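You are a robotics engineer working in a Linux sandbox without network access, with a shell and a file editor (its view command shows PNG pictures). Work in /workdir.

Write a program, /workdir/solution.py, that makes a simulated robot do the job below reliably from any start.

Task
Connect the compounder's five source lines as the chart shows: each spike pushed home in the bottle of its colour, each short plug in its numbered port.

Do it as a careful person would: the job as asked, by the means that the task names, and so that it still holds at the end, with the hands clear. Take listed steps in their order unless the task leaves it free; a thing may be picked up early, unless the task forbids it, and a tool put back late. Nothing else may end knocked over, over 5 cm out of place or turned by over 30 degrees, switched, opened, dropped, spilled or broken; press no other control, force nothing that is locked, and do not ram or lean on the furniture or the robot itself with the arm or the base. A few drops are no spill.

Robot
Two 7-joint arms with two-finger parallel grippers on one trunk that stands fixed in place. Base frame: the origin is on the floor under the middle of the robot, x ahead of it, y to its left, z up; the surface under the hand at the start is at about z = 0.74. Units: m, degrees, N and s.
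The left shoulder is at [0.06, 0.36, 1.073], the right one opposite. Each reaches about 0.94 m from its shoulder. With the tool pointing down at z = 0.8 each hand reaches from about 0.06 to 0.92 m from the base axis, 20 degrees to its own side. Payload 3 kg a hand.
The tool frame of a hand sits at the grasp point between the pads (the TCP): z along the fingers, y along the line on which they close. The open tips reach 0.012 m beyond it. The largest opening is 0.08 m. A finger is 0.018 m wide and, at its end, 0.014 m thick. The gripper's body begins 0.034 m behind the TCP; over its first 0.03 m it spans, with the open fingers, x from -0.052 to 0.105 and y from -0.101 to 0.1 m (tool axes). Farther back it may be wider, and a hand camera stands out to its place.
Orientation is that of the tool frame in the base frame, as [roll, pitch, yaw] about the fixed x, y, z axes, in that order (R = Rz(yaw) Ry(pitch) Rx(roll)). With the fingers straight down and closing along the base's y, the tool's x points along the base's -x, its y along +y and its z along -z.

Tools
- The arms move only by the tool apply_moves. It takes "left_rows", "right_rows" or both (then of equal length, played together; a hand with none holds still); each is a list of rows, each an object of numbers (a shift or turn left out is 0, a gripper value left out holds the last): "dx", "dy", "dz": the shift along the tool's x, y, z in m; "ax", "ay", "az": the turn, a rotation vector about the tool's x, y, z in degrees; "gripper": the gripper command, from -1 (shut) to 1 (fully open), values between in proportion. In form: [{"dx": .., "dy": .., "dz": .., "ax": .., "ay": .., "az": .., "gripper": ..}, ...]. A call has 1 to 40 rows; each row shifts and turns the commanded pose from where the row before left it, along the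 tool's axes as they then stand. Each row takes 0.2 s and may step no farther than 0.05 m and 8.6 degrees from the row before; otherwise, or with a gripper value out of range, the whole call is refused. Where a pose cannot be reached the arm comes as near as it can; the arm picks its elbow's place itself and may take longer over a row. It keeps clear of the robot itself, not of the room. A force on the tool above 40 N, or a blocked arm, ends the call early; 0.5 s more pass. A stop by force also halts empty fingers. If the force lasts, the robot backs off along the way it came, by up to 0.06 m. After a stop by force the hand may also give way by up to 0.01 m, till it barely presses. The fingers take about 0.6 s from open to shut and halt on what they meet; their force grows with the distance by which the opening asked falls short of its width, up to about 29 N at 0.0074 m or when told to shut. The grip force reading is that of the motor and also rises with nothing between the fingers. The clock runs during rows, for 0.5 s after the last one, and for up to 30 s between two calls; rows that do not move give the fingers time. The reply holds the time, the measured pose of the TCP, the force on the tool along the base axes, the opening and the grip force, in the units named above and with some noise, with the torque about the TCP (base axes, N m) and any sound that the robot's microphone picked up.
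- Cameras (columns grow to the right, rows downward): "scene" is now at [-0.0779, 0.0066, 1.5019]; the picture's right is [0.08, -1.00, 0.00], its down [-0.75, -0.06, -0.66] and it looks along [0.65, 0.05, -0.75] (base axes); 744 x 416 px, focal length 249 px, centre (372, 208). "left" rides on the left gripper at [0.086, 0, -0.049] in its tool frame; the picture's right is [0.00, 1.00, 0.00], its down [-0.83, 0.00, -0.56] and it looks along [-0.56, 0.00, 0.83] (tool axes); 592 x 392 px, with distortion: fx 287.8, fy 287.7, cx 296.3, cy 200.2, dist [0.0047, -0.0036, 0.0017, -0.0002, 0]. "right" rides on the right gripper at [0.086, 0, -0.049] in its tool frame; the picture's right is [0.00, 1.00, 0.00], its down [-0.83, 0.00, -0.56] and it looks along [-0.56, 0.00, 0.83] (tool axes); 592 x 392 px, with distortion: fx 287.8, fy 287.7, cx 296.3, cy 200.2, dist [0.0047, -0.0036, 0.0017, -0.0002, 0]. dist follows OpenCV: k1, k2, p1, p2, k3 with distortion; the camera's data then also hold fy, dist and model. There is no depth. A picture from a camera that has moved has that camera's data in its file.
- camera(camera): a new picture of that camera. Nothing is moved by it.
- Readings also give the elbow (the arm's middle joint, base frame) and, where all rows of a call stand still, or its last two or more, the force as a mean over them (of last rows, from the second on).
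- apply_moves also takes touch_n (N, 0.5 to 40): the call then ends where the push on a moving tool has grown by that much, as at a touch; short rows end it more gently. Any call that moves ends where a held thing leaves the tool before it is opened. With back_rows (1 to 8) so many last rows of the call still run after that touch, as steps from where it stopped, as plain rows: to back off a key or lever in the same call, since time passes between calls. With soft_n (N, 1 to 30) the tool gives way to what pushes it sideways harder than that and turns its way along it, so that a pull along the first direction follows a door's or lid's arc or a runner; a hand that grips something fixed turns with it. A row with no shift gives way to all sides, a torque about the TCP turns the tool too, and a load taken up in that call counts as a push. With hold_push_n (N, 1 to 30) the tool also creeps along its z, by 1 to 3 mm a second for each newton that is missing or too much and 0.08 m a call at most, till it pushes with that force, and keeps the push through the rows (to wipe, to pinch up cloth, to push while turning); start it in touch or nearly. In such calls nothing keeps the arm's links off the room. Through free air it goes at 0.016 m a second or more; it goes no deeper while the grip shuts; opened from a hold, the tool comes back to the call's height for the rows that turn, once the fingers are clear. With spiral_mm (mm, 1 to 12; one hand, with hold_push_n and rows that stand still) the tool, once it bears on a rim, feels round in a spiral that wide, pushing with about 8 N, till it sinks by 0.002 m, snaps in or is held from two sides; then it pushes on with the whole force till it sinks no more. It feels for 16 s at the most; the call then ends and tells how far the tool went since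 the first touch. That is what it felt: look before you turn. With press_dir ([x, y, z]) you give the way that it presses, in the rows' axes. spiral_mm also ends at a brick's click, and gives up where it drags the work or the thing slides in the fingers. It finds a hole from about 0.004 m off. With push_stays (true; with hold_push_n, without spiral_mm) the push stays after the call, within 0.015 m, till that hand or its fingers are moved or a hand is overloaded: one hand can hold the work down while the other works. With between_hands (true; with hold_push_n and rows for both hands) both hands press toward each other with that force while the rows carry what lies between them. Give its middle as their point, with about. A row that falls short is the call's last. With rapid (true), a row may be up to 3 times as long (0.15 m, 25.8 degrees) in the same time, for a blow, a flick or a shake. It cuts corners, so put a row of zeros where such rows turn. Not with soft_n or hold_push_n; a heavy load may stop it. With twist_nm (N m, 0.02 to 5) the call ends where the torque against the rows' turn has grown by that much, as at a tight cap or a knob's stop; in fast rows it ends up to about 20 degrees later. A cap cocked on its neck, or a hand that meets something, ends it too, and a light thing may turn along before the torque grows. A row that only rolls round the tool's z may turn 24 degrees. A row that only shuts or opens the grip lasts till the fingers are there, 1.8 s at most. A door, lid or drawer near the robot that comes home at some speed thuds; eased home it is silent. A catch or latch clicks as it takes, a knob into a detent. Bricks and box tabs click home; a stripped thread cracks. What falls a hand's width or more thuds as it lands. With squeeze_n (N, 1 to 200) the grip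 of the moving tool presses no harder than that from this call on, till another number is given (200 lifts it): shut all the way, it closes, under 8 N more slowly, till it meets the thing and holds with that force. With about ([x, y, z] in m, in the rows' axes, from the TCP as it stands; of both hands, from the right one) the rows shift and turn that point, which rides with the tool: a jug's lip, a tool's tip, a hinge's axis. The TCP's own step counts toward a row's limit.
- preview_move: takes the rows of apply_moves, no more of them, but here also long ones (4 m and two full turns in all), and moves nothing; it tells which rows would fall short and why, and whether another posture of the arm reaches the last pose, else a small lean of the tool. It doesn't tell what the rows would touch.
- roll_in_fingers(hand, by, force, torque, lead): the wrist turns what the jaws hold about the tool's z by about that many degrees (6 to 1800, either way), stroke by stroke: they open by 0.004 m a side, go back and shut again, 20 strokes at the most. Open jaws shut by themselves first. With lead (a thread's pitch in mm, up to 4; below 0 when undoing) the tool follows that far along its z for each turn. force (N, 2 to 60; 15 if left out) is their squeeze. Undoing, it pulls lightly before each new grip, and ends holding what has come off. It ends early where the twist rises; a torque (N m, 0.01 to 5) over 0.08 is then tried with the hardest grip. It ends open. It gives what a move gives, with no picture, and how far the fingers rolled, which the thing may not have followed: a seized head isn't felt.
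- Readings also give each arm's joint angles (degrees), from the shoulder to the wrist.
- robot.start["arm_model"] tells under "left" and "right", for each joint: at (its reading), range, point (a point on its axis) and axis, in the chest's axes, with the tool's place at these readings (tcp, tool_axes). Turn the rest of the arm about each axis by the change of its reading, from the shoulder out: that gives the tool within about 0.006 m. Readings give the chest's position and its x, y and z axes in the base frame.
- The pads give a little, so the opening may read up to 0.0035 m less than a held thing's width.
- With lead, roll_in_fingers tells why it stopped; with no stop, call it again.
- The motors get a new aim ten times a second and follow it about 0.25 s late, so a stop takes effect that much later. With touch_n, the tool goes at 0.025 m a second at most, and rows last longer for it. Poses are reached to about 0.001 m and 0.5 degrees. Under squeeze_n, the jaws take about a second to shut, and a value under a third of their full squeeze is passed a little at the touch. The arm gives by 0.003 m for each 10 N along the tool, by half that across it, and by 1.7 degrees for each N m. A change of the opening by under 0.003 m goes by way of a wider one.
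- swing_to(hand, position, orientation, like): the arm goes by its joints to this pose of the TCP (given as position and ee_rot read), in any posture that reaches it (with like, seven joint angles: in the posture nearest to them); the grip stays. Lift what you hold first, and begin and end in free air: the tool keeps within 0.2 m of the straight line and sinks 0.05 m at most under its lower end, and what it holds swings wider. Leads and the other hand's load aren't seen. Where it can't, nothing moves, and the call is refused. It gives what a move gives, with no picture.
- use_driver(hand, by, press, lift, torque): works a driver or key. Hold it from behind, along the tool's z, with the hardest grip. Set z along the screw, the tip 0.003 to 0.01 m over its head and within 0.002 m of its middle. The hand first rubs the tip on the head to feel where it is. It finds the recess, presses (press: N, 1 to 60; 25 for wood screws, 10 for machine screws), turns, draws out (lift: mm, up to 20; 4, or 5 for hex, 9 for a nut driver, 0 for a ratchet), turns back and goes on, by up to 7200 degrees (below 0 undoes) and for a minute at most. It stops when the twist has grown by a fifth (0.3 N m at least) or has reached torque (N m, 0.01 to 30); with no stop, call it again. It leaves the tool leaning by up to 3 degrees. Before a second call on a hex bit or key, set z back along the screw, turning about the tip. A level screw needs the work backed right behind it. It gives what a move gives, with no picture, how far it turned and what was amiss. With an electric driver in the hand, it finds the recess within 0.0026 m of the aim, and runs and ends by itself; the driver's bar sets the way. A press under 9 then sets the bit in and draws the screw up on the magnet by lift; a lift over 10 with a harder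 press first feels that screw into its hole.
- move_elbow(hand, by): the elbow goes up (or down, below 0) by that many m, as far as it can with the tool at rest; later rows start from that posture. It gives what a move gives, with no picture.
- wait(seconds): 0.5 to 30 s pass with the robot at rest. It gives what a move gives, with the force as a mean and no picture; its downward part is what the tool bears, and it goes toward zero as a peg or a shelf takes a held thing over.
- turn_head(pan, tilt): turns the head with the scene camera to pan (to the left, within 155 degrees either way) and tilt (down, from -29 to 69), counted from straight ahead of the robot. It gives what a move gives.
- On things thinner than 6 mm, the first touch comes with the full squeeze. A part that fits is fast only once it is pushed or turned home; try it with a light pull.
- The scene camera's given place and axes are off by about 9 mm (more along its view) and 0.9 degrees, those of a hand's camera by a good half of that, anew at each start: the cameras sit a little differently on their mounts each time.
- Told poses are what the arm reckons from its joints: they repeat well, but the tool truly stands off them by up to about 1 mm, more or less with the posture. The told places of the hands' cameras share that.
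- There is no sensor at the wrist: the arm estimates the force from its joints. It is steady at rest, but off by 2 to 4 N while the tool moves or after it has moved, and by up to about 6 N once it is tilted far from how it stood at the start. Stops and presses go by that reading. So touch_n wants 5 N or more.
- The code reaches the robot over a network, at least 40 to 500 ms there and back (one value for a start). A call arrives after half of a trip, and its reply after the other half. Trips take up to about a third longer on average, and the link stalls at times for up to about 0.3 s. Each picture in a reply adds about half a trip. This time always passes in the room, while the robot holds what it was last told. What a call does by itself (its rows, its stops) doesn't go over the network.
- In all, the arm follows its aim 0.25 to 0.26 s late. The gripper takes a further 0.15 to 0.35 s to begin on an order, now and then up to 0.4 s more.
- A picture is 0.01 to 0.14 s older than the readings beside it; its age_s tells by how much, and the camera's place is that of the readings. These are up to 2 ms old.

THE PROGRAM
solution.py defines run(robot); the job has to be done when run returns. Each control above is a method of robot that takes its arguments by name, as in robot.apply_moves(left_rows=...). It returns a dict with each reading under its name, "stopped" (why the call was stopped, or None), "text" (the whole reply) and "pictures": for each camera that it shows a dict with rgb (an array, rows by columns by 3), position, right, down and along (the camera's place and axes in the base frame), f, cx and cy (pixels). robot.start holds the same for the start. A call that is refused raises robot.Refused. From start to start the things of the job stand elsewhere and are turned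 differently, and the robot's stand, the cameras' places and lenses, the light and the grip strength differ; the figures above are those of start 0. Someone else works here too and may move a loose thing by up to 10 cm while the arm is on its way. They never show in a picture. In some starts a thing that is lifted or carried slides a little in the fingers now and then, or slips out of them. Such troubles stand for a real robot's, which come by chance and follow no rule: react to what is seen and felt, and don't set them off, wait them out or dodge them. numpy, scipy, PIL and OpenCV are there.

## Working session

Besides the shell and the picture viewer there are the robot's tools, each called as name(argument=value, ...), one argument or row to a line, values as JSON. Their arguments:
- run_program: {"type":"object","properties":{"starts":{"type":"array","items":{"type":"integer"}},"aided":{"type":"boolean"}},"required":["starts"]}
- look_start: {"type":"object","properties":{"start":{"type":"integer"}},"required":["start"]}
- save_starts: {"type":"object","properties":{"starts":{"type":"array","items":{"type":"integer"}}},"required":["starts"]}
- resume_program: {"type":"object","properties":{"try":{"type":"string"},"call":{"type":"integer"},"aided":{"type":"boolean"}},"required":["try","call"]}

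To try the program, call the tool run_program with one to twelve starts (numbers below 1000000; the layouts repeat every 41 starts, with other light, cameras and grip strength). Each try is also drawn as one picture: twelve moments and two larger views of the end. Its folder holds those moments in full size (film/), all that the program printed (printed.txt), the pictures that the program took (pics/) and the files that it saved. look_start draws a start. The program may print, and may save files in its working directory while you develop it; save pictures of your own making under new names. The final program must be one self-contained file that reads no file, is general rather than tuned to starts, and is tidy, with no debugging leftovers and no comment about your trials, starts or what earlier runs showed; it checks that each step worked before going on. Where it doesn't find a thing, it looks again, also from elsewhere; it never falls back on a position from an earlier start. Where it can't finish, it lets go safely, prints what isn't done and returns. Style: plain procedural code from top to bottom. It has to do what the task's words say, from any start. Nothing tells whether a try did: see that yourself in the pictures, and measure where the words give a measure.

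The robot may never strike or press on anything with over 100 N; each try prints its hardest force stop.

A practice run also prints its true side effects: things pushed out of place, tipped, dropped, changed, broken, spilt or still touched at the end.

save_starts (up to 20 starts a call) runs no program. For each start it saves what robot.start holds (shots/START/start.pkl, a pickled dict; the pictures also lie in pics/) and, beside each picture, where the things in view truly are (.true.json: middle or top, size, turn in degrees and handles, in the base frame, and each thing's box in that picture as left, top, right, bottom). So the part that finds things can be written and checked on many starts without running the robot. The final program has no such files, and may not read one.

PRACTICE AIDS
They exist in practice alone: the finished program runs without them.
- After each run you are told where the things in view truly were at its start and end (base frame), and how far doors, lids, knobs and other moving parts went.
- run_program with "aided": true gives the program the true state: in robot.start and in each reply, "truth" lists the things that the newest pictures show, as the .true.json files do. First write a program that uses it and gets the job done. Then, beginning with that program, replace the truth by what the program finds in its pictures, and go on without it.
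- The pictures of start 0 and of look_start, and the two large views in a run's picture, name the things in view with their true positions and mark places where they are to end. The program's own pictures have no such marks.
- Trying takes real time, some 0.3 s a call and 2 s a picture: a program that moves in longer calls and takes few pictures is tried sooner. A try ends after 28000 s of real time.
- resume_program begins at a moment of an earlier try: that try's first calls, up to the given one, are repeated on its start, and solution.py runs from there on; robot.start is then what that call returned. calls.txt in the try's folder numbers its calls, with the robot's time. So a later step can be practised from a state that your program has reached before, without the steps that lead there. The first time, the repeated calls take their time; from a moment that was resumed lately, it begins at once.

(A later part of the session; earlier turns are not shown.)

View /workdir/v/a.png

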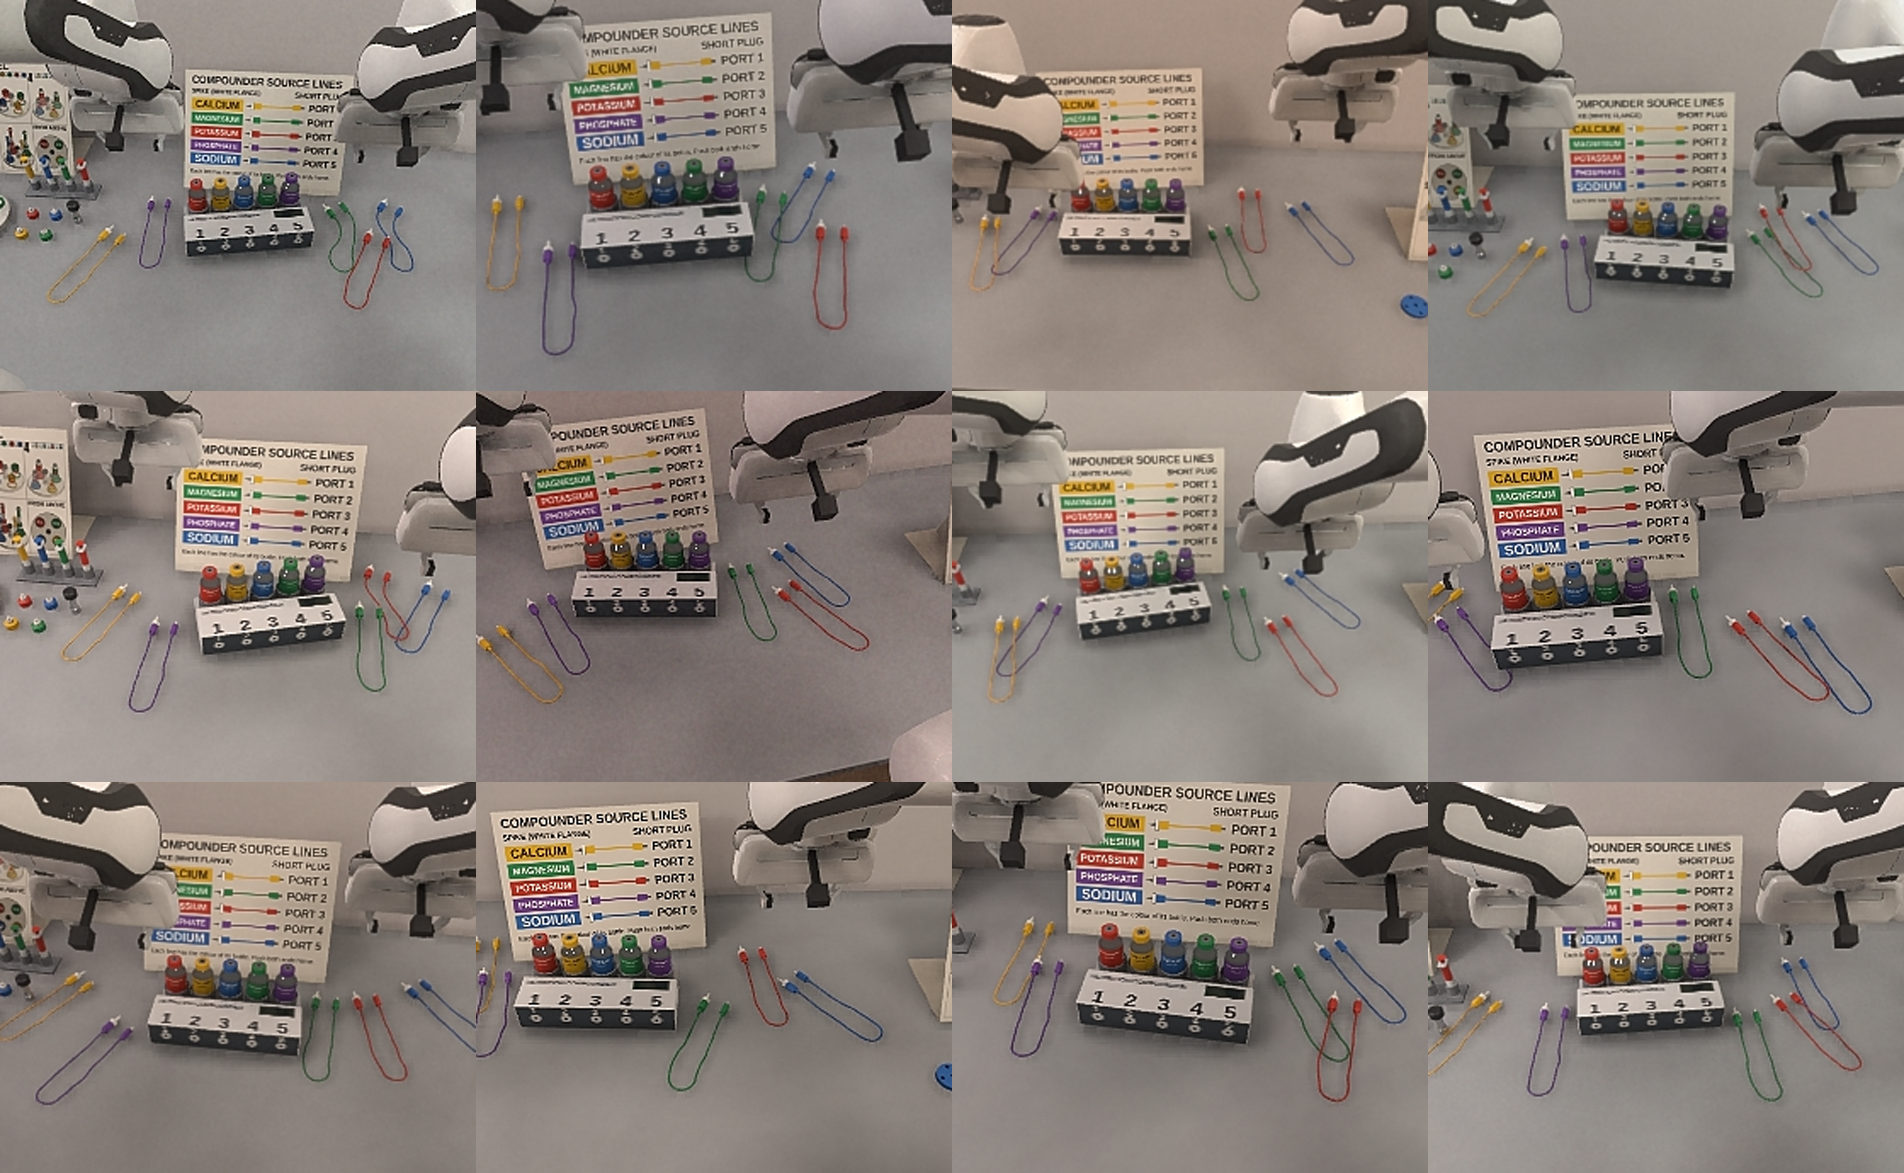

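View /workdir/v/b.png

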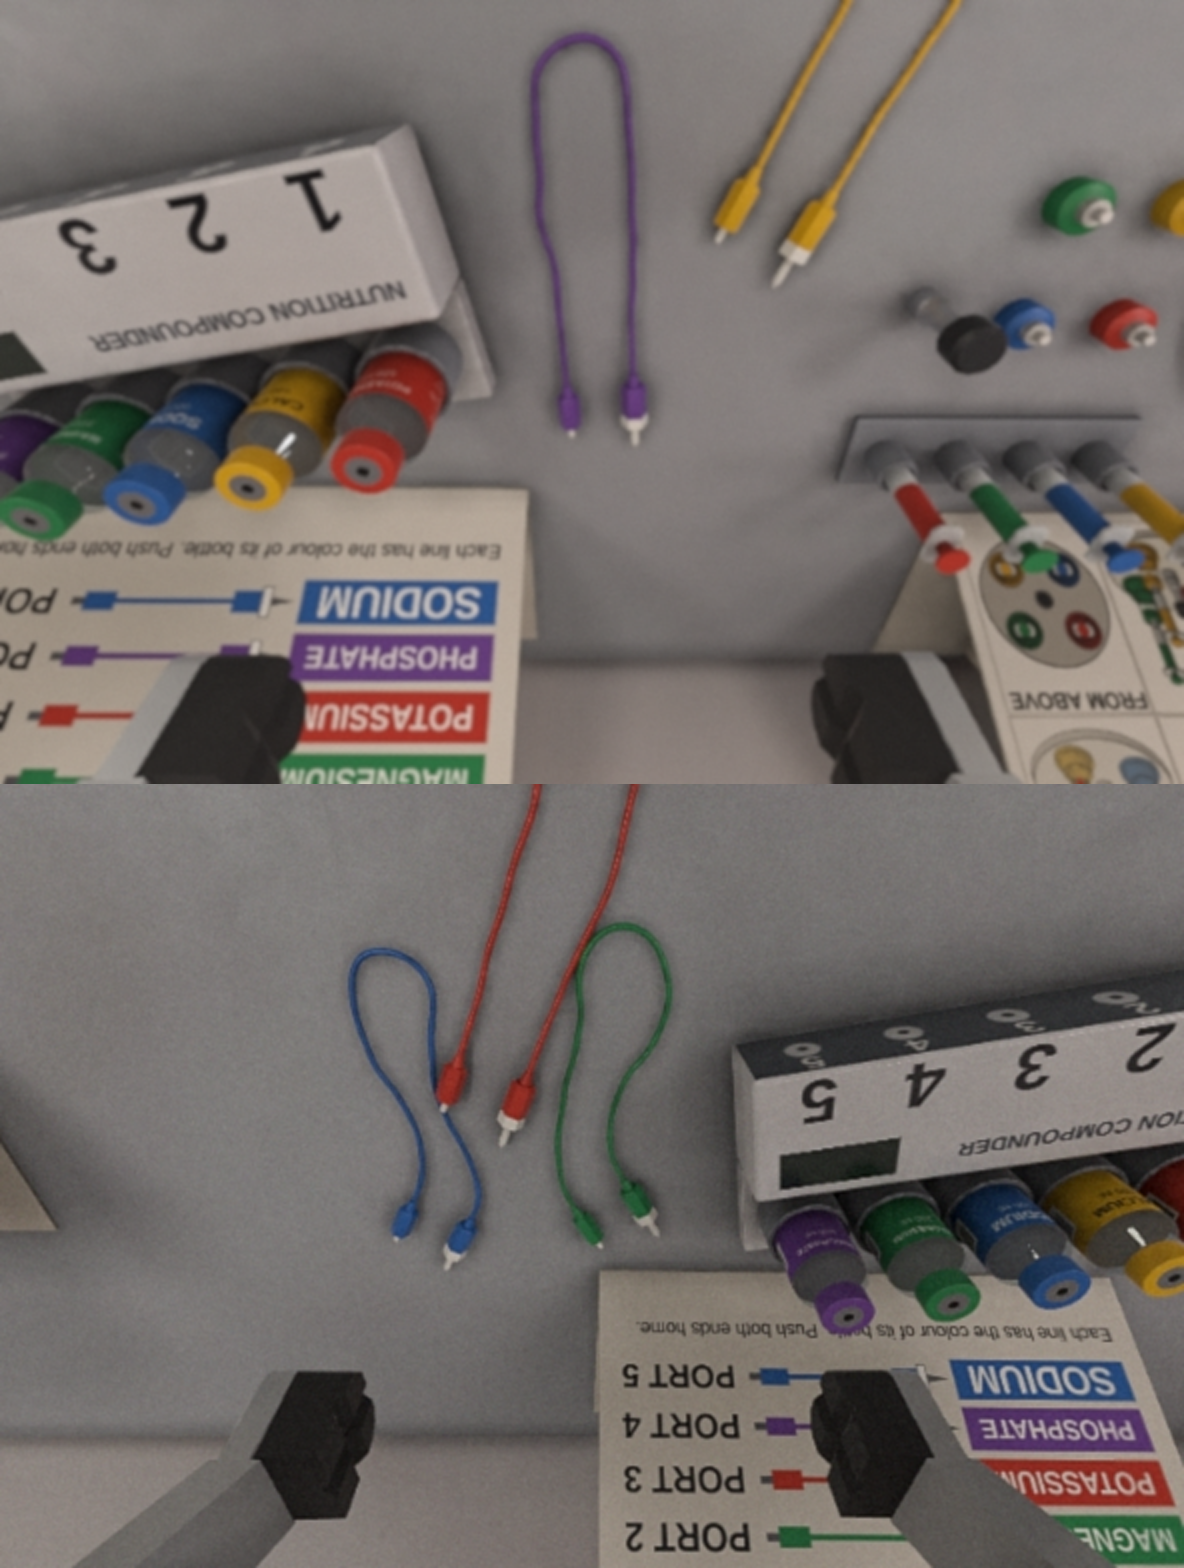

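```bash
cd /workdir; python3 -c "
import json,glob,pickle
import numpy as np
np.set_printoptions(precision=3,suppress=True,linewidth=200)
for s in range(20):
    T={}
    for f in glob.glob(f'shots/{s}/pics/*.true.json'):
        for t in json.load(open(f))['things']: T[t['name']]=t
    d=pickle.load(open(f'shots/{s}/start.pkl','rb'))
    print(s, 'chest',d['chest position'], 'L',d['left_position'],'R',d['right_position'], d['head pan, tilt'], [ (k,p['rgb'].shape,p['f']) for k,p in d['pictures'].items()])
    print('   ',[ (n,t['centre'],t.get('yaw')) for n,t in T.items() if 'line' not in n])
    print('   ',[ (n[:3],t['centre'],t.get('yaw')) for n,t in T.items() if 'spike' in n])
"

```

```text
0 chest [-0.0, -0.0002, 1.0731] L [0.5963, 0.251, 1.0286] R [0.5729, -0.2186, 1.0413] [4.4, 48.9] [('scene', (416, 744, 3), 249.1), ('right', (392, 592, 3), 287.8), ('left', (392, 592, 3), 287.8)]
    [('potassium bottle', [0.688, 0.152, 0.814], -80.0)]
    [('red', [0.664, -0.271, 0.747], -113.0), ('yel', [0.624, 0.374, 0.747], -113.0), ('blu', [0.78, -0.323, 0.747], -118.0), ('gre', [0.745, -0.178, 0.747], -61.0), ('pur', [0.742, 0.286, 0.747], -86.0)]
1 chest [0.0001, 0.0001, 1.073] L [0.6131, 0.1632, 1.0804] R [0.4413, -0.2649, 1.0954] [-6.4, 48.6] [('scene', (416, 744, 3), 334.4), ('right', (392, 592, 3), 287.8), ('left', (392, 592, 3), 287.8)]
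    [('potassium bottle', [0.722, 0.088, 0.814], -92.0)]
    [('red', [0.642, -0.31, 0.747], -107.0), ('yel', [0.796, 0.305, 0.747], -88.0), ('blu', [0.814, -0.335, 0.747], -125.0), ('gre', [0.755, -0.22, 0.747], -109.0), ('pur', [0.652, 0.196, 0.747], -89.0)]
2 chest [0.0001, 0.0001, 1.073] L [0.5024, 0.2589, 1.0314] R [0.637, -0.2436, 1.0881] [1.8, 45.4] [('scene', (416, 744, 3), 271.7), ('right', (392, 592, 3), 287.8), ('left', (392, 592, 3), 287.8)]
    [('potassium bottle', [0.776, 0.247, 0.814], -88.0)]
    [('red', [0.906, -0.156, 0.747], -91.0), ('yel', [0.756, 0.493, 0.747], -79.0), ('blu', [0.844, -0.279, 0.747], -65.0), ('gre', [0.745, -0.071, 0.747], -74.0), ('pur', [0.799, 0.372, 0.747], -105.0)]
3 chest [0.0, -0.0, 1.0731] L [0.6356, 0.2366, 1.0907] R [0.4968, -0.231, 1.0838] [1.2, 44.9] [('scene', (416, 744, 3), 278.6), ('right', (392, 592, 3), 287.8), ('left', (392, 592, 3), 287.8)]
    [('potassium bottle', [0.764, 0.093, 0.814], -94.0)]
    [('red', [0.898, -0.269, 0.747], -82.0), ('yel', [0.748, 0.312, 0.747], -113.0), ('blu', [0.871, -0.38, 0.747], -65.0), ('gre', [0.796, -0.228, 0.747], -64.0), ('pur', [0.763, 0.225, 0.747], -78.0)]
4 chest [-0.0, -0.0002, 1.0731] L [0.6463, 0.2511, 1.0877] R [0.483, -0.2369, 1.0765] [7.2, 47.8] [('scene', (416, 744, 3), 283.3), ('right', (392, 592, 3), 287.8), ('left', (392, 592, 3), 287.8)]
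    [('potassium bottle', [0.69, 0.154, 0.814], -74.0)]
    [('red', [0.876, -0.206, 0.747], -107.0), ('yel', [0.735, 0.374, 0.747], -111.0), ('blu', [0.833, -0.337, 0.747], -116.0), ('gre', [0.738, -0.175, 0.747], -93.0), ('pur', [0.635, 0.271, 0.747], -91.0)]
5 chest [0.0001, -0.0002, 1.073] L [0.6373, 0.1503, 1.0704] R [0.498, -0.2893, 1.0609] [-12.5, 51.0] [('scene', (416, 744, 3), 281.5), ('right', (392, 592, 3), 287.8), ('left', (392, 592, 3), 287.8)]
    [('potassium bottle', [0.768, 0.031, 0.814], -103.0)]
    [('red', [0.629, -0.353, 0.747], -63.0), ('yel', [0.629, 0.284, 0.747], -56.0), ('blu', [0.761, -0.385, 0.747], -68.0), ('gre', [0.727, -0.268, 0.747], -91.0), ('pur', [0.71, 0.185, 0.747], -70.0)]
6 chest [-0.0001, 0.0001, 1.0732] L [0.6196, 0.2289, 1.0956] R [0.5481, -0.2444, 1.0012] [-3.6, 47.4] [('scene', (416, 744, 3), 264.3), ('right', (392, 592, 3), 287.8), ('left', (392, 592, 3), 287.8)]
    [('potassium bottle', [0.738, 0.152, 0.814], -82.0)]
    [('red', [0.638, -0.263, 0.747], -72.0), ('yel', [0.675, 0.365, 0.747], -85.0), ('blu', [0.799, -0.337, 0.747], -59.0), ('gre', [0.756, -0.175, 0.747], -89.0), ('pur', [0.738, 0.274, 0.747], -110.0)]
7 chest [-0.0, -0.0001, 1.073] L [0.5099, 0.2113, 1.0377] R [0.6118, -0.2333, 1.0337] [-8.3, 48.2] [('scene', (416, 744, 3), 327.4), ('right', (392, 592, 3), 287.8), ('left', (392, 592, 3), 287.8)]
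    [('phosphate bottle', [0.717, -0.098, 0.814], -92.0)]
    [('red', [0.648, -0.276, 0.747], -67.0), ('yel', [0.851, 0.292, 0.747], -128.0), ('blu', [0.625, -0.373, 0.747], -77.0), ('gre', [0.755, -0.175, 0.747], -94.0), ('pur', [0.744, 0.286, 0.747], -60.0)]
8 chest [-0.0001, 0.0001, 1.0729] L [0.4924, 0.2627, 1.0597] R [0.6415, -0.1752, 1.0199] [8.4, 48.1] [('scene', (416, 744, 3), 293.3), ('right', (392, 592, 3), 287.8), ('left', (392, 592, 3), 287.8)]
    [('phosphate bottle', [0.699, 0.002, 0.814], -89.0)]
    [('red', [0.757, -0.156, 0.747], -77.0), ('yel', [0.738, 0.48, 0.747], -121.0), ('blu', [0.807, -0.272, 0.747], -54.0), ('gre', [0.745, -0.068, 0.747], -95.0), ('pur', [0.608, 0.354, 0.747], -115.0)]
9 chest [0.0002, -0.0001, 1.0728] L [0.3379, 0.6746, 1.0495] R [0.6174, -0.2016, 1.0396] [-3.4, 47.1] [('scene', (416, 744, 3), 321.6), ('right', (392, 592, 3), 287.8), ('left', (392, 592, 3), 287.8)]
    [('phosphate bottle', [0.754, 0.016, 0.814], -95.0), ('magnesium bottle', [0.759, 0.073, 0.814], -95.0)]
    [('red', [0.85, -0.165, 0.747], -85.0), ('yel', [0.916, 0.426, 0.747], -84.0), ('blu', [0.744, -0.245, 0.747], -51.0), ('gre', [0.701, -0.071, 0.747], -113.0), ('pur', [0.806, 0.388, 0.747], -82.0)]
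10 chest [-0.0, 0.0, 1.0731] L [0.6156, 0.2189, 1.0475] R [0.5153, -0.2316, 1.0325] [2.7, 50.7] [('scene', (416, 744, 3), 331.1), ('right', (392, 592, 3), 287.8), ('left', (392, 592, 3), 287.8)]
    [('potassium bottle', [0.689, 0.14, 0.814], -96.0)]
    [('red', [0.649, -0.273, 0.747], -106.0), ('yel', [0.834, 0.333, 0.747], -94.0), ('blu', [0.788, -0.268, 0.747], -62.0), ('gre', [0.712, -0.173, 0.747], -71.0), ('pur', [0.717, 0.293, 0.747], -91.0)]
11 chest [-0.0, -0.0, 1.0728] L [0.5897, 0.1476, 1.0218] R [0.5676, -0.2796, 1.0375] [-1.1, 46.2] [('scene', (416, 744, 3), 295.6), ('right', (392, 592, 3), 287.8), ('left', (392, 592, 3), 287.8)]
    [('potassium bottle', [0.764, 0.098, 0.814], -86.0)]
    [('red', [0.73, -0.303, 0.747], -64.0), ('yel', [0.755, 0.35, 0.747], -120.0), ('blu', [0.859, -0.347, 0.747], -81.0), ('gre', [0.688, -0.206, 0.747], -87.0), ('pur', [0.712, 0.206, 0.747], -92.0)]
12 chest [0.0001, -0.0, 1.073] L [0.549, 0.2325, 1.0885] R [0.5832, -0.2863, 1.1054] [-1.3, 47.2] [('scene', (416, 744, 3), 293.1), ('right', (392, 592, 3), 287.8), ('left', (392, 592, 3), 287.8)]
    [('potassium bottle', [0.726, 0.21, 0.814], -89.0)]
    [('red', [0.846, -0.218, 0.747], -81.0), ('yel', [0.741, 0.435, 0.747], -73.0), ('blu', [0.775, -0.23, 0.747], -92.0), ('gre', [0.67, -0.098, 0.747], -69.0), ('pur', [0.747, 0.326, 0.747], -91.0)]
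13 chest [0.0001, 0.0002, 1.0729] L [0.5284, 0.1606, 1.1058] R [0.5008, -0.2297, 1.0924] [-5.2, 46.9] [('scene', (416, 744, 3), 303.0), ('right', (392, 592, 3), 287.8), ('left', (392, 592, 3), 287.8)]
    [('potassium bottle', [0.713, 0.156, 0.814], -88.0)]
    [('red', [0.782, -0.292, 0.747], -68.0), ('yel', [0.717, 0.347, 0.747], -115.0), ('blu', [0.669, -0.357, 0.748], -67.0), ('gre', [0.657, -0.148, 0.747], -72.0), ('pur', [0.731, 0.261, 0.747], -92.0)]
14 chest [0.0001, 0.0001, 1.0729] L [0.6399, 0.1089, 1.0695] R [0.5089, -0.4249, 1.0105] [-12.6, 48.9] [('scene', (416, 744, 3), 278.3), ('right', (392, 592, 3), 287.8), ('left', (392, 592, 3), 287.8)]
    [('potassium bottle', [0.736, 0.062, 0.814], -88.0)]
    [('red', [0.801, -0.364, 0.747], -117.0), ('yel', [0.666, 0.295, 0.747], -64.0), ('blu', [0.657, -0.45, 0.747], -79.0), ('gre', [0.654, -0.271, 0.747], -97.0), ('pur', [0.705, 0.177, 0.747], -82.0)]
15 chest [-0.0002, -0.0001, 1.0731] L [0.6353, 0.2493, 1.0738] R [0.4857, -0.2179, 1.0569] [-3.5, 48.0] [('scene', (416, 744, 3), 301.2), ('right', (392, 592, 3), 287.8), ('left', (392, 592, 3), 287.8)]
    [('potassium bottle', [0.691, 0.159, 0.814], -90.0)]
    [('red', [0.637, -0.248, 0.747], -55.0), ('yel', [0.728, 0.359, 0.747], -69.0), ('blu', [0.591, -0.351, 0.747], -55.0), ('gre', [0.661, -0.145, 0.747], -77.0), ('pur', [0.807, 0.234, 0.747], -59.0)]
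16 chest [-0.0, -0.0, 1.0729] L [0.5744, 0.2789, 1.0053] R [0.6166, -0.1977, 1.0816] [8.8, 45.6] [('scene', (416, 744, 3), 280.2), ('right', (392, 592, 3), 287.8), ('left', (392, 592, 3), 287.8)]
    [('potassium bottle', [0.783, 0.243, 0.814], -94.0)]
    [('red', [0.881, -0.159, 0.747], -91.0), ('yel', [0.727, 0.447, 0.747], -100.0), ('blu', [0.774, -0.239, 0.747], -94.0), ('gre', [0.863, -0.078, 0.747], -125.0), ('pur', [0.739, 0.358, 0.747], -108.0)]
17 chest [-0.0001, -0.0001, 1.073] L [0.4792, 0.0763, 1.0242] R [0.4623, -0.3042, 1.1054] [-5.3, 48.6] [('scene', (416, 744, 3), 326.8), ('right', (392, 592, 3), 287.8), ('left', (392, 592, 3), 287.8)]
    [('nutrition compounder', [0.696, -0.071, 0.771], -104.0)]
    [('red', [0.665, -0.364, 0.747], -91.0), ('yel', [0.661, 0.195, 0.747], -78.0), ('blu', [0.628, -0.475, 0.747], -123.0), ('gre', [0.787, -0.282, 0.747], -109.0), ('pur', [0.758, 0.176, 0.747], -67.0)]
18 chest [-0.0, -0.0002, 1.0731] L [0.6154, 0.2789, 1.0603] R [0.5134, -0.119, 1.0362] [5.1, 46.3] [('scene', (416, 744, 3), 310.3), ('right', (392, 592, 3), 287.8), ('left', (392, 592, 3), 287.8)]
    [('potassium bottle', [0.725, 0.233, 0.814], -100.0)]
    [('red', [0.812, -0.04, 0.747], -83.0), ('yel', [0.72, 0.453, 0.747], -88.0), ('blu', [0.757, -0.248, 0.747], -97.0), ('gre', [0.715, -0.091, 0.747], -68.0), ('pur', [0.769, 0.367, 0.747], -83.0)]
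19 chest [0.0001, 0.0, 1.073] L [0.5536, 0.0989, 1.0718] R [0.5149, -0.2542, 1.0328] [-10.2, 47.7] [('scene', (416, 744, 3), 288.9), ('right', (392, 592, 3), 287.8), ('left', (392, 592, 3), 287.8)]
    [('potassium bottle', [0.767, 0.097, 0.814], -95.0)]
    [('red', [0.855, -0.321, 0.747], -89.0), ('yel', [0.82, 0.303, 0.747], -78.0), ('blu', [0.739, -0.416, 0.749], -136.0), ('gre', [0.795, -0.219, 0.747], -95.0), ('pur', [0.75, 0.236, 0.747], -107.0)]
```

```bash
cd /workdir; python3 -c "
import pickle, cv2, numpy as np
for k in ['left','right']:
  ims=[]
  for s in range(12):
    d=pickle.load(open(f'shots/{s}/start.pkl','rb'))
    im=d['pictures'][k]['rgb']
    ims.append(cv2.resize(im,(592,392),interpolation=cv2.INTER_CUBIC))
  g=np.vstack([np.hstack(ims[i*3:i*3+3]) for i in range(4)])
  cv2.imwrite(f'v/{k}.png',g[:,:,::-1])
"
```

```text
(no output)
```

View /workdir/v/left.png

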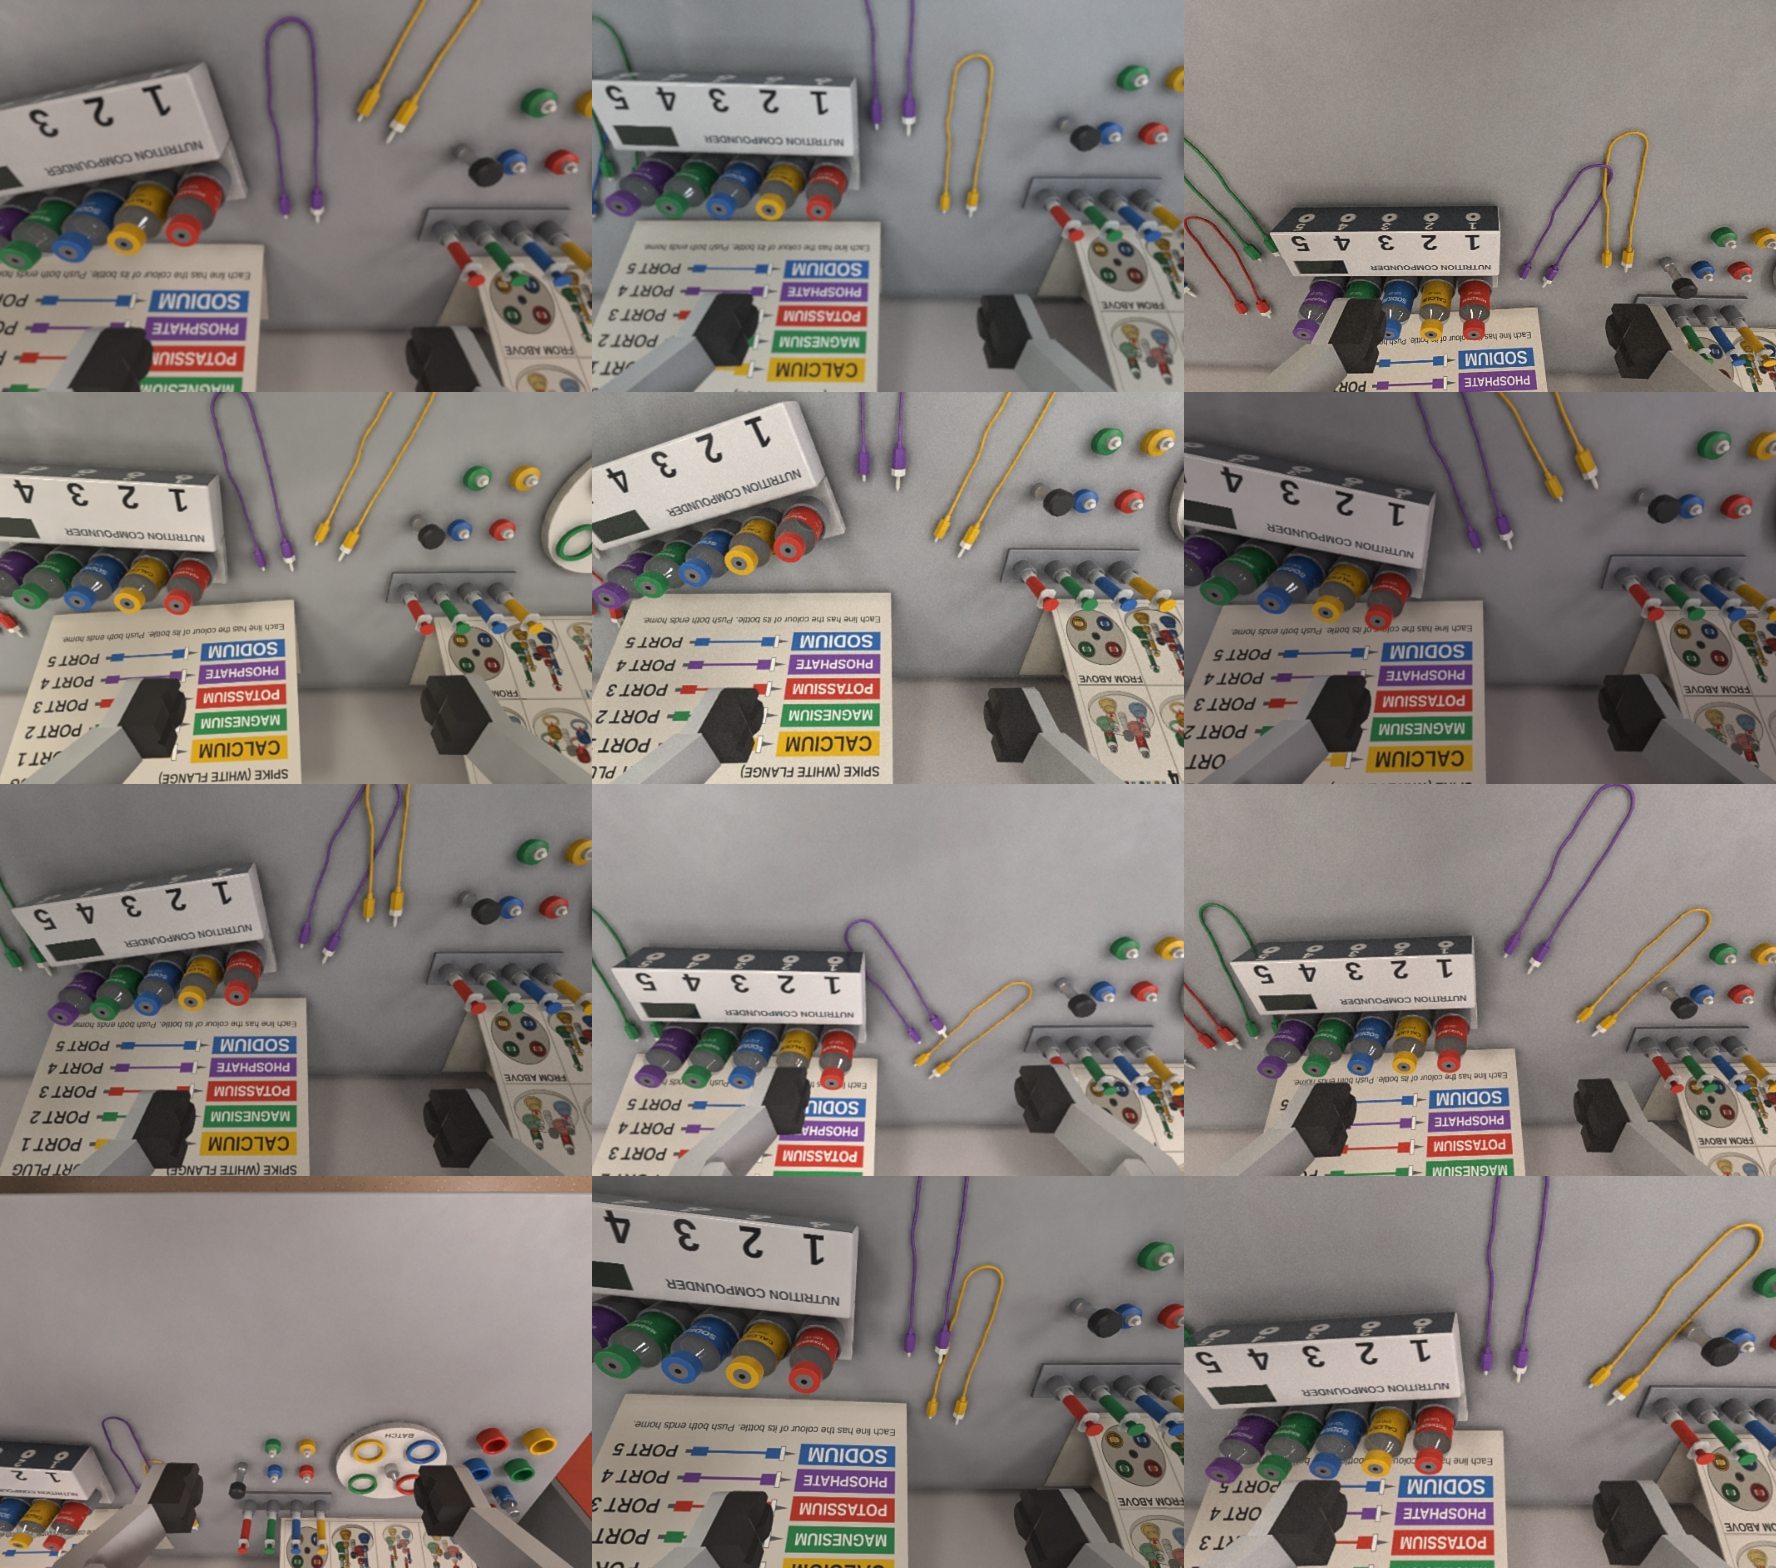

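```bash
cd /workdir; python3 -c "
import pickle, numpy as np
from scipy.spatial.transform import Rotation as Ro
np.set_printoptions(precision=4,suppress=True,linewidth=200)
for s in range(20):
    d=pickle.load(open(f'shots/{s}/start.pkl','rb'))
    for k in ['left','right']:
        R=Ro.from_euler('xyz',d[k+'_ee_rot'],degrees=True).as_matrix(); p=np.array(d[k+'_position']); c=d['pictures'][k]
        print(s,k,R.T@(c['position']-p),R.T@c['right'],R.T@c['along'],c['f'],c['fy'],c['cx'],c['cy'],c['dist'])
"
cat > dev/lib0.py <<'EOF'
import pickle
import numpy as np, cv2
from scipy.spatial.transform import Rotation as Ro
np.set_printoptions(precision=4,suppress=True,linewidth=200)
S={}
def rot(axis,deg): return Ro.from_euler(axis,deg,degrees=True).as_matrix()
def pose(hand,r=None):
    r=r or S['last']
    return np.array(r[hand+'_position'],float), Ro.from_euler('xyz',r[hand+'_ee_rot'],degrees=True).as_matrix()
def rows_to(p0,R0,p1,R1,step=0.04,ang=7.0,grip=None):
    rv=Ro.from_matrix(R0.T@R1).as_rotvec(degrees=True)
    n=max(1,int(np.ceil(max(np.linalg.norm(p1-p0)/step,np.linalg.norm(rv)/ang))))
    rows=[];R=R0.copy();dR=Ro.from_rotvec(rv/n,degrees=True).as_matrix()
    for i in range(n):
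        d=R.T@(p1-p0)/n
        row=dict(dx=d[0],dy=d[1],dz=d[2],ax=rv[0]/n,ay=rv[1]/n,az=rv[2]/n)
        row={k:float(v) for k,v in row.items()}
        if grip is not None: row['gripper']=grip
        rows.append(row);R=R@dR
    return rows
def move(hand,p,R=None,grip=None,step=0.04,ang=7.0,**kw):
    p0,R0=pose(hand)
    R=R0 if R is None else R
    rows=rows_to(p0,R0,np.array(p,float),R,step,ang,grip)
    for i in range(0,len(rows),40):
        r=S['robot'].apply_moves(**{hand+'_rows':rows[i:i+40]},**kw); S['last']=r
        if r['stopped']: break
    p1,R1=pose(hand)
    print('move',hand,'t',r['t'],p1,'err',(p1-p)*1000,round(np.degrees(Ro.from_matrix(R1.T@R).magnitude()),2),'F',r[hand+'_force'],'op',r[hand+'_opening'],'q',r[hand+'_joint angles'],'stop',r['stopped'],list(r['pictures']))
    return r
def swing(hand,p,R,like=None):
    kw={} if like is None else dict(like=[float(x) for x in like])
    r=S['robot'].swing_to(hand=hand,position=[float(x) for x in p],orientation=[float(x) for x in Ro.from_matrix(R).as_euler('xyz',degrees=True)],**kw); S['last']=r
    print('swing',hand,'t',r['t'],r[hand+'_position'],r[hand+'_joint angles'],r['stopped'])
    return r
def snap(cam,name):
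    r=S['robot'].camera(camera=cam)
    if 'left_position' in r: S['last']=r
    pickle.dump(dict(r=dict(r),last={k:v for k,v in S['last'].items() if k!='pictures'}),open(name+'.pkl','wb'))
    return r
DOWN=rot('y',180)            # camera on the robot's side
def tool(yaw,tilt,flip=False):
    # fingers lean by tilt toward the heading yaw; flip puts the camera on the far side
    R=rot('z',yaw)@rot('y',-tilt)@DOWN
    return R@rot('z',180) if flip else R
EOF
cat > dev/e1.py <<'EOF'
def run(robot):
    S['robot']=robot; S['last']=robot.start
    print([a for a in dir(robot) if not a.startswith('_')])
    r=move('left',[0.45,0.40,1.05],tool(0,0))
    print(r['text']); print(r.keys())
    r=move('right',[0.45,-0.35,1.05],tool(0,0))
    r=snap('scene','s0'); print(r['text'],r.keys())
    r=move('right',[0.5,0.0,0.95],tool(10,30))
    snap('right','r0')
    r=move('right',[0.55,0.02,0.9],tool(10,20))
    snap('right','r1')
    r=move('right',[0.60,0.03,0.93],tool(10,0))
    snap('right','r2')
    r=move('right',[0.45,-0.1,1.0],tool(0,0))
    # look at the right hand from the side
    r=move('left',[0.45,0.15,1.05],tool(-90,50))
    snap('left','l0')
    r=move('right',[0.45,-0.1,1.0],tool(90,0))
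    snap('left','l1')
    r=move('right',[0.45,-0.1,1.0],tool(0,0),grip=-1)
    snap('left','l2')
    snap('right','r3')
EOF
cat dev/lib0.py dev/e1.py > solution.py
```

```text
0 left [ 0.0875  0.0006 -0.0497] [ 0.0002  1.     -0.0002] [-0.5622  0.0002  0.827 ] 287.8 287.7 296.3 200.2 [ 0.0047 -0.0036  0.0017 -0.0002  0.    ]
0 right [ 0.0864  0.0004 -0.0489] [ 0.0008  1.     -0.0002] [-0.563   0.0006  0.8264] 287.8 287.7 296.3 200.2 [ 0.0047 -0.0036  0.0017 -0.0002  0.    ]
1 left [ 0.0867  0.0018 -0.0501] [ 0.0008  1.     -0.0008] [-0.5631  0.0011  0.8265] 287.8 287.7 296.3 200.2 [ 0.0047 -0.0036  0.0017 -0.0002  0.    ]
1 right [ 0.0863  0.0008 -0.0491] [ 0.0005  1.     -0.0007] [-0.5621  0.0008  0.827 ] 287.8 287.7 296.3 200.2 [ 0.0047 -0.0036  0.0017 -0.0002  0.    ]
2 left [ 0.0858 -0.0019 -0.0503] [-0.0001  1.      0.    ] [-0.562  -0.0001  0.8271] 287.8 287.7 296.3 200.2 [ 0.0047 -0.0036  0.0017 -0.0002  0.    ]
2 right [ 0.0861 -0.0008 -0.0489] [-0.0006  1.     -0.0006] [-0.5617  0.0001  0.8273] 287.8 287.7 296.3 200.2 [ 0.0047 -0.0036  0.0017 -0.0002  0.    ]
3 left [ 0.0871 -0.001  -0.05  ] [-0.002   1.     -0.0003] [-0.5626 -0.0009  0.8267] 287.8 287.7 296.3 200.2 [ 0.0047 -0.0036  0.0017 -0.0002  0.    ]
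3 right [ 0.0869 -0.0003 -0.0489] [-0.0016  1.      0.0002] [-0.5619 -0.001   0.8272] 287.8 287.7 296.3 200.2 [ 0.0047 -0.0036  0.0017 -0.0002  0.    ]
4 left [ 0.0861  0.0011 -0.0495] [ 0.0009  1.     -0.0012] [-0.5629  0.0015  0.8266] 287.8 287.7 296.3 200.2 [ 0.0047 -0.0036  0.0017 -0.0002  0.    ]
4 right [ 0.086   0.0006 -0.0488] [-0.0008  1.     -0.0011] [-0.5618  0.0005  0.8272] 287.8 287.7 296.3 200.2 [ 0.0047 -0.0036  0.0017 -0.0002  0.    ]
5 left [ 0.0878 -0.0012 -0.0501] [-0.0002  1.      0.0003] [-0.5619 -0.0004  0.8273] 287.8 287.7 296.3 200.2 [ 0.0047 -0.0036  0.0017 -0.0002  0.    ]
5 right [ 0.0866 -0.0005 -0.0489] [-0.0003  1.     -0.0003] [-0.5624  0.      0.8268] 287.8 287.7 296.3 200.2 [ 0.0047 -0.0036  0.0017 -0.0002  0.    ]
6 left [ 0.0864  0.0011 -0.0496] [0.0021 1.     0.0002] [-0.5618  0.001   0.8273] 287.8 287.7 296.3 200.2 [ 0.0047 -0.0036  0.0017 -0.0002  0.    ]
6 right [ 0.0861  0.0006 -0.0491] [0.0011 1.     0.0001] [-0.5615  0.0004  0.8275] 287.8 287.7 296.3 200.2 [ 0.0047 -0.0036  0.0017 -0.0002  0.    ]
7 left [ 0.0846 -0.001  -0.0501] [ 0.      1.     -0.0014] [-0.5633  0.0012  0.8262] 287.8 287.7 296.3 200.2 [ 0.0047 -0.0036  0.0017 -0.0002  0.    ]
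7 right [ 0.0852 -0.0006 -0.0491] [ 0.0002  1.     -0.0014] [-0.5629  0.0013  0.8265] 287.8 287.7 296.3 200.2 [ 0.0047 -0.0036  0.0017 -0.0002  0.    ]
8 left [ 0.0848  0.0015 -0.0497] [0.0014 1.     0.0024] [-0.5631 -0.0012  0.8265] 287.8 287.7 296.3 200.2 [ 0.0047 -0.0036  0.0017 -0.0002  0.    ]
8 right [ 0.0853  0.0005 -0.0493] [0.0018 1.     0.0013] [-0.5627  0.      0.8266] 287.8 287.7 296.3 200.2 [ 0.0047 -0.0036  0.0017 -0.0002  0.    ]
9 left [ 0.0847 -0.0012 -0.05  ] [-0.0003  1.     -0.0001] [-0.5616 -0.      0.8274] 287.8 287.7 296.3 200.2 [ 0.0047 -0.0036  0.0017 -0.0002  0.    ]
9 right [ 0.0855 -0.0009 -0.0491] [-0.0014  1.     -0.0003] [-0.5623 -0.0005  0.827 ] 287.8 287.7 296.3 200.2 [ 0.0047 -0.0036  0.0017 -0.0002  0.    ]
10 left [ 0.0867 -0.0011 -0.0498] [-0.0018  1.      0.0008] [-0.5639 -0.0017  0.8258] 287.8 287.7 296.3 200.2 [ 0.0047 -0.0036  0.0017 -0.0002  0.    ]
10 right [ 0.0862 -0.0002 -0.049 ] [-0.002   1.      0.0006] [-0.5633 -0.0016  0.8262] 287.8 287.7 296.3 200.2 [ 0.0047 -0.0036  0.0017 -0.0002  0.    ]
11 left [ 0.0852  0.0009 -0.05  ] [0.0018 1.     0.0008] [-0.5602  0.0003  0.8283] 287.8 287.7 296.3 200.2 [ 0.0047 -0.0036  0.0017 -0.0002  0.    ]
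11 right [ 0.0856  0.0005 -0.0494] [ 0.0011  1.     -0.0001] [-0.5598  0.0007  0.8286] 287.8 287.7 296.3 200.2 [ 0.0047 -0.0036  0.0017 -0.0002  0.    ]
12 left [ 0.0875  0.0006 -0.05  ] [0.0008 1.     0.0012] [-0.5626 -0.0005  0.8267] 287.8 287.7 296.3 200.2 [ 0.0047 -0.0036  0.0017 -0.0002  0.    ]
12 right [ 0.0868  0.0005 -0.0491] [0.0003 1.     0.0014] [-0.5626 -0.001   0.8267] 287.8 287.7 296.3 200.2 [ 0.0047 -0.0036  0.0017 -0.0002  0.    ]
13 left [ 0.0852 -0.0007 -0.0501] [-0.0001  1.      0.0011] [-0.5615 -0.0009  0.8275] 287.8 287.7 296.3 200.2 [ 0.0047 -0.0036  0.0017 -0.0002  0.    ]
13 right [ 0.0857 -0.0003 -0.0492] [-0.0018  1.      0.0019] [-0.5618 -0.0026  0.8273] 287.8 287.7 296.3 200.2 [ 0.0047 -0.0036  0.0017 -0.0002  0.    ]
14 left [ 0.0849  0.0017 -0.0502] [ 0.0013  1.     -0.0006] [-0.5622  0.0013  0.8269] 287.8 287.7 296.3 200.2 [ 0.0047 -0.0036  0.0017 -0.0002  0.    ]
14 right [ 0.0856  0.0002 -0.0491] [ 0.0016  1.     -0.001 ] [-0.5627  0.0016  0.8267] 287.8 287.7 296.3 200.2 [ 0.0047 -0.0036  0.0017 -0.0002  0.    ]
15 left [ 0.0863  0.0017 -0.05  ] [-0.0002  1.      0.0018] [-0.5623 -0.0015  0.8269] 287.8 287.7 296.3 200.2 [ 0.0047 -0.0036  0.0017 -0.0002  0.    ]
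15 right [ 0.086   0.001  -0.0488] [-0.0007  1.      0.0012] [-0.5624 -0.0013  0.8269] 287.8 287.7 296.3 200.2 [ 0.0047 -0.0036  0.0017 -0.0002  0.    ]
16 left [ 0.0871 -0.0014 -0.05  ] [ 0.0003  1.     -0.0003] [-0.5623  0.0004  0.827 ] 287.8 287.7 296.3 200.2 [ 0.0047 -0.0036  0.0017 -0.0002  0.    ]
16 right [ 0.0865 -0.0006 -0.049 ] [-0.0011  1.      0.0004] [-0.5619 -0.001   0.8272] 287.8 287.7 296.3 200.2 [ 0.0047 -0.0036  0.0017 -0.0002  0.    ]
17 left [ 0.0867 -0.0017 -0.0502] [0.0019 1.     0.0015] [-0.5609 -0.0001  0.828 ] 287.8 287.7 296.3 200.2 [ 0.0047 -0.0036  0.0017 -0.0002  0.    ]
17 right [ 0.0862 -0.0008 -0.0488] [ 0.0006  1.     -0.0002] [-0.562   0.0005  0.8272] 287.8 287.7 296.3 200.2 [ 0.0047 -0.0036  0.0017 -0.0002  0.    ]
18 left [ 0.0855  0.0013 -0.0499] [-0.0001  1.     -0.0008] [-0.5623  0.0006  0.8269] 287.8 287.7 296.3 200.2 [ 0.0047 -0.0036  0.0017 -0.0002  0.    ]
18 right [ 0.0858  0.0005 -0.0489] [ 0.001   1.     -0.0012] [-0.5625  0.0015  0.8268] 287.8 287.7 296.3 200.2 [ 0.0047 -0.0036  0.0017 -0.0002  0.    ]
19 left [ 0.0876  0.0008 -0.0503] [0.0009 1.     0.0009] [-0.5626 -0.0003  0.8267] 287.8 287.7 296.3 200.2 [ 0.0047 -0.0036  0.0017 -0.0002  0.    ]
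19 right [ 0.0867  0.0004 -0.0489] [0.0007 1.     0.0006] [-0.5634 -0.0001  0.8262] 287.8 287.7 296.3 200.2 [ 0.0047 -0.0036  0.0017 -0.0002  0.    ]
```

run_program(
  starts=[0],
  aided=true,
)

```text
start 0: the program ran to its end; ended at 26 s after 17 calls; force stops 0; side effects: none; picture: runs/003_start0/film.png
truly, at the start (base frame, m): red source line middle [0.536, -0.242, 0.743]; red line spike middle [0.664, -0.271, 0.747], turned -113.0 degrees; red line plug middle [0.645, -0.311, 0.746], turned -113.0 degrees; yellow source line middle [0.496, 0.404, 0.743]; yellow line spike middle [0.624, 0.374, 0.747], turned -113.0 degrees; yellow line plug middle [0.605, 0.335, 0.746], turned -113.0 degrees; blue source line middle [0.648, -0.331, 0.743]; blue line spike middle [0.78, -0.323, 0.747], turned -118.0 degrees; blue line plug middle [0.757, -0.361, 0.746], turned -118.0 degrees; green source line middle [0.635, -0.211, 0.743]; green line spike middle [0.745, -0.178, 0.747], turned -61.0 degrees; green line plug middle [0.764, -0.218, 0.746], turned -61.0 degrees; purple source line middle [0.614, 0.255, 0.743]; purple line spike middle [0.742, 0.286, 0.747], turned -86.0 degrees; purple line plug middle [0.743, 0.242, 0.746], turned -86.0 degrees; potassium bottle middle [0.688, 0.152, 0.814], turned -80.0 degrees
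truly, at the end (base frame, m): red source line middle [0.536, -0.242, 0.743]; red line spike middle [0.664, -0.271, 0.747], turned -113.0 degrees; red line plug middle [0.645, -0.311, 0.746], turned -113.0 degrees; yellow source line middle [0.496, 0.404, 0.743]; yellow line spike middle [0.624, 0.374, 0.747], turned -113.0 degrees; blue source line middle [0.648, -0.331, 0.743]; blue line spike middle [0.78, -0.323, 0.747], turned -118.0 degrees; blue line plug middle [0.757, -0.361, 0.746], turned -118.0 degrees; green source line middle [0.635, -0.211, 0.743]; green line spike middle [0.745, -0.178, 0.747], turned -61.0 degrees; green line plug middle [0.764, -0.218, 0.746], turned -61.0 degrees; purple source line middle [0.614, 0.255, 0.743]; purple line spike middle [0.742, 0.286, 0.747], turned -86.0 degrees; purple line plug middle [0.743, 0.242, 0.746], turned -86.0 degrees; nutrition compounder middle [0.665, 0.032, 0.771], turned -80.0 degrees; phosphate bottle middle [0.729, -0.072, 0.814], turned -80.0 degrees
, 0.3998, 1.0505]
left_ee_rot: [-179.8, 0.1, -179.9]
left_force: [0.4, 0.0, -1.7]
left_ft_torque: [-0.08, 0.02, 0.13]
left_opening: 0.08
left_grasp_force: 0.1
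left_joint angles: [-1.0, -26.2, -4.8, 148.4, -2.2, 57.7, -4.0]
left_elbow: [-0.0062, 0.3659, 1.3927]
right_position: [0.573, -0.2187, 1.0411]
right_ee_rot: [-180.0, 0.0, 180.0]
right_force: [-0.1, 0.4, 0.6]
right_ft_torque: [0.04, -0.07, 0.1]
right_opening: 0.08
right_grasp_force: 0.0
right_joint angles: [11.1, -0.8, 4.3, 124.2, 0.1, 56.7, 15.3]
right_elbow: [0.1351, -0.3389, 1.3901]
left joints allow a turn about the tool's z of: [250.0, -170.0]
chest position: [0.0001, -0.0003, 1.0731]
chest axes: [[1.0, 0.0001, -0.0001], [-0.0001, 1.0, 0.0001], [0.0001, -0.0001, 1.0]]
head pan, tilt: [4.4, 48.9]
dict_keys(['stopped', 'text', 't', 'left_position', 'left_ee_rot', 'left_force', 'left_ft_torque', 'left_opening', 'left_grasp_force', 'left_joint angles', 'left_elbow', 'right_position', 'right_ee_rot', 'right_force', 'right_ft_torque', 'right_opening', 'right_grasp_force', 'right_joint angles', 'right_elbow', "left joints allow a turn about the tool's z of", 'chest position', 'chest axes', 'head pan, tilt', 'truth', 'pictures'])
move right t 3.7 [ 0.4494 -0.35    1.0497] err [-0.6  0.  -0.3] 0.25 F [-0.9, 0.1, 1.3] op 0.08 q [5.0, -26.6, -3.5, 149.0, -1.7, 57.5, 2.7] stop None []
taken dict_keys(['stopped', 'text', 'taken', 'truth', 'pictures'])
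move right t 7.0 [ 0.5004 -0.0013  0.9498] err [ 0.4 -1.3 -0.2] 0.68 F [-1.1, -1.7, 2.2] op 0.08 q [9.7, 8.8, 27.9, 134.3, -58.7, 20.0, 79.6] stop None []
move right t 8.9 [0.5501 0.0207 0.9002] err [0.1 0.7 0.2] 0.32 F [-0.6, -0.3, 0.7] op 0.08 q [8.3, 24.1, 29.4, 121.3, -48.6, 26.2, 65.5] stop None []
move right t 10.7 [0.6    0.0306 0.93  ] err [0.  0.6 0. ] 0.46 F [-2.4, 0.5, 1.0] op 0.08 q [3.5, 35.5, 38.1, 97.9, -25.9, 55.9, 41.0] stop None []
move right t 13.3 [ 0.4491 -0.1003  0.999 ] err [-0.9 -0.3 -1. ] 0.3 F [-1.7, 0.1, 1.4] op 0.08 q [-11.7, -11.6, 45.0, 139.4, 10.9, 49.2, 25.8] stop None []
move left t 17.1 [0.4495 0.1507 1.0507] err [-0.5  0.7  0.7] 0.33 F [1.5, 3.0, 1.0] op 0.08 q [59.5, -27.4, -42.8, 151.6, 46.4, 41.9, -106.5] stop None []
move right t 21.0 [ 0.4499 -0.0996  0.9994] err [-0.1  0.4 -0.6] 0.37 F [-1.2, 0.4, 1.3] op 0.08 q [-0.4, -9.7, 33.9, 139.3, 6.8, 48.9, -61.2] stop None []
move right t 24.9 [ 0.4505 -0.1003  0.9992] err [ 0.5 -0.3 -0.8] 0.3 F [-0.5, 1.1, 1.2] op 0.0 q [-11.7, -11.1, 44.9, 138.9, 10.3, 49.7, 26.1] stop None []
```

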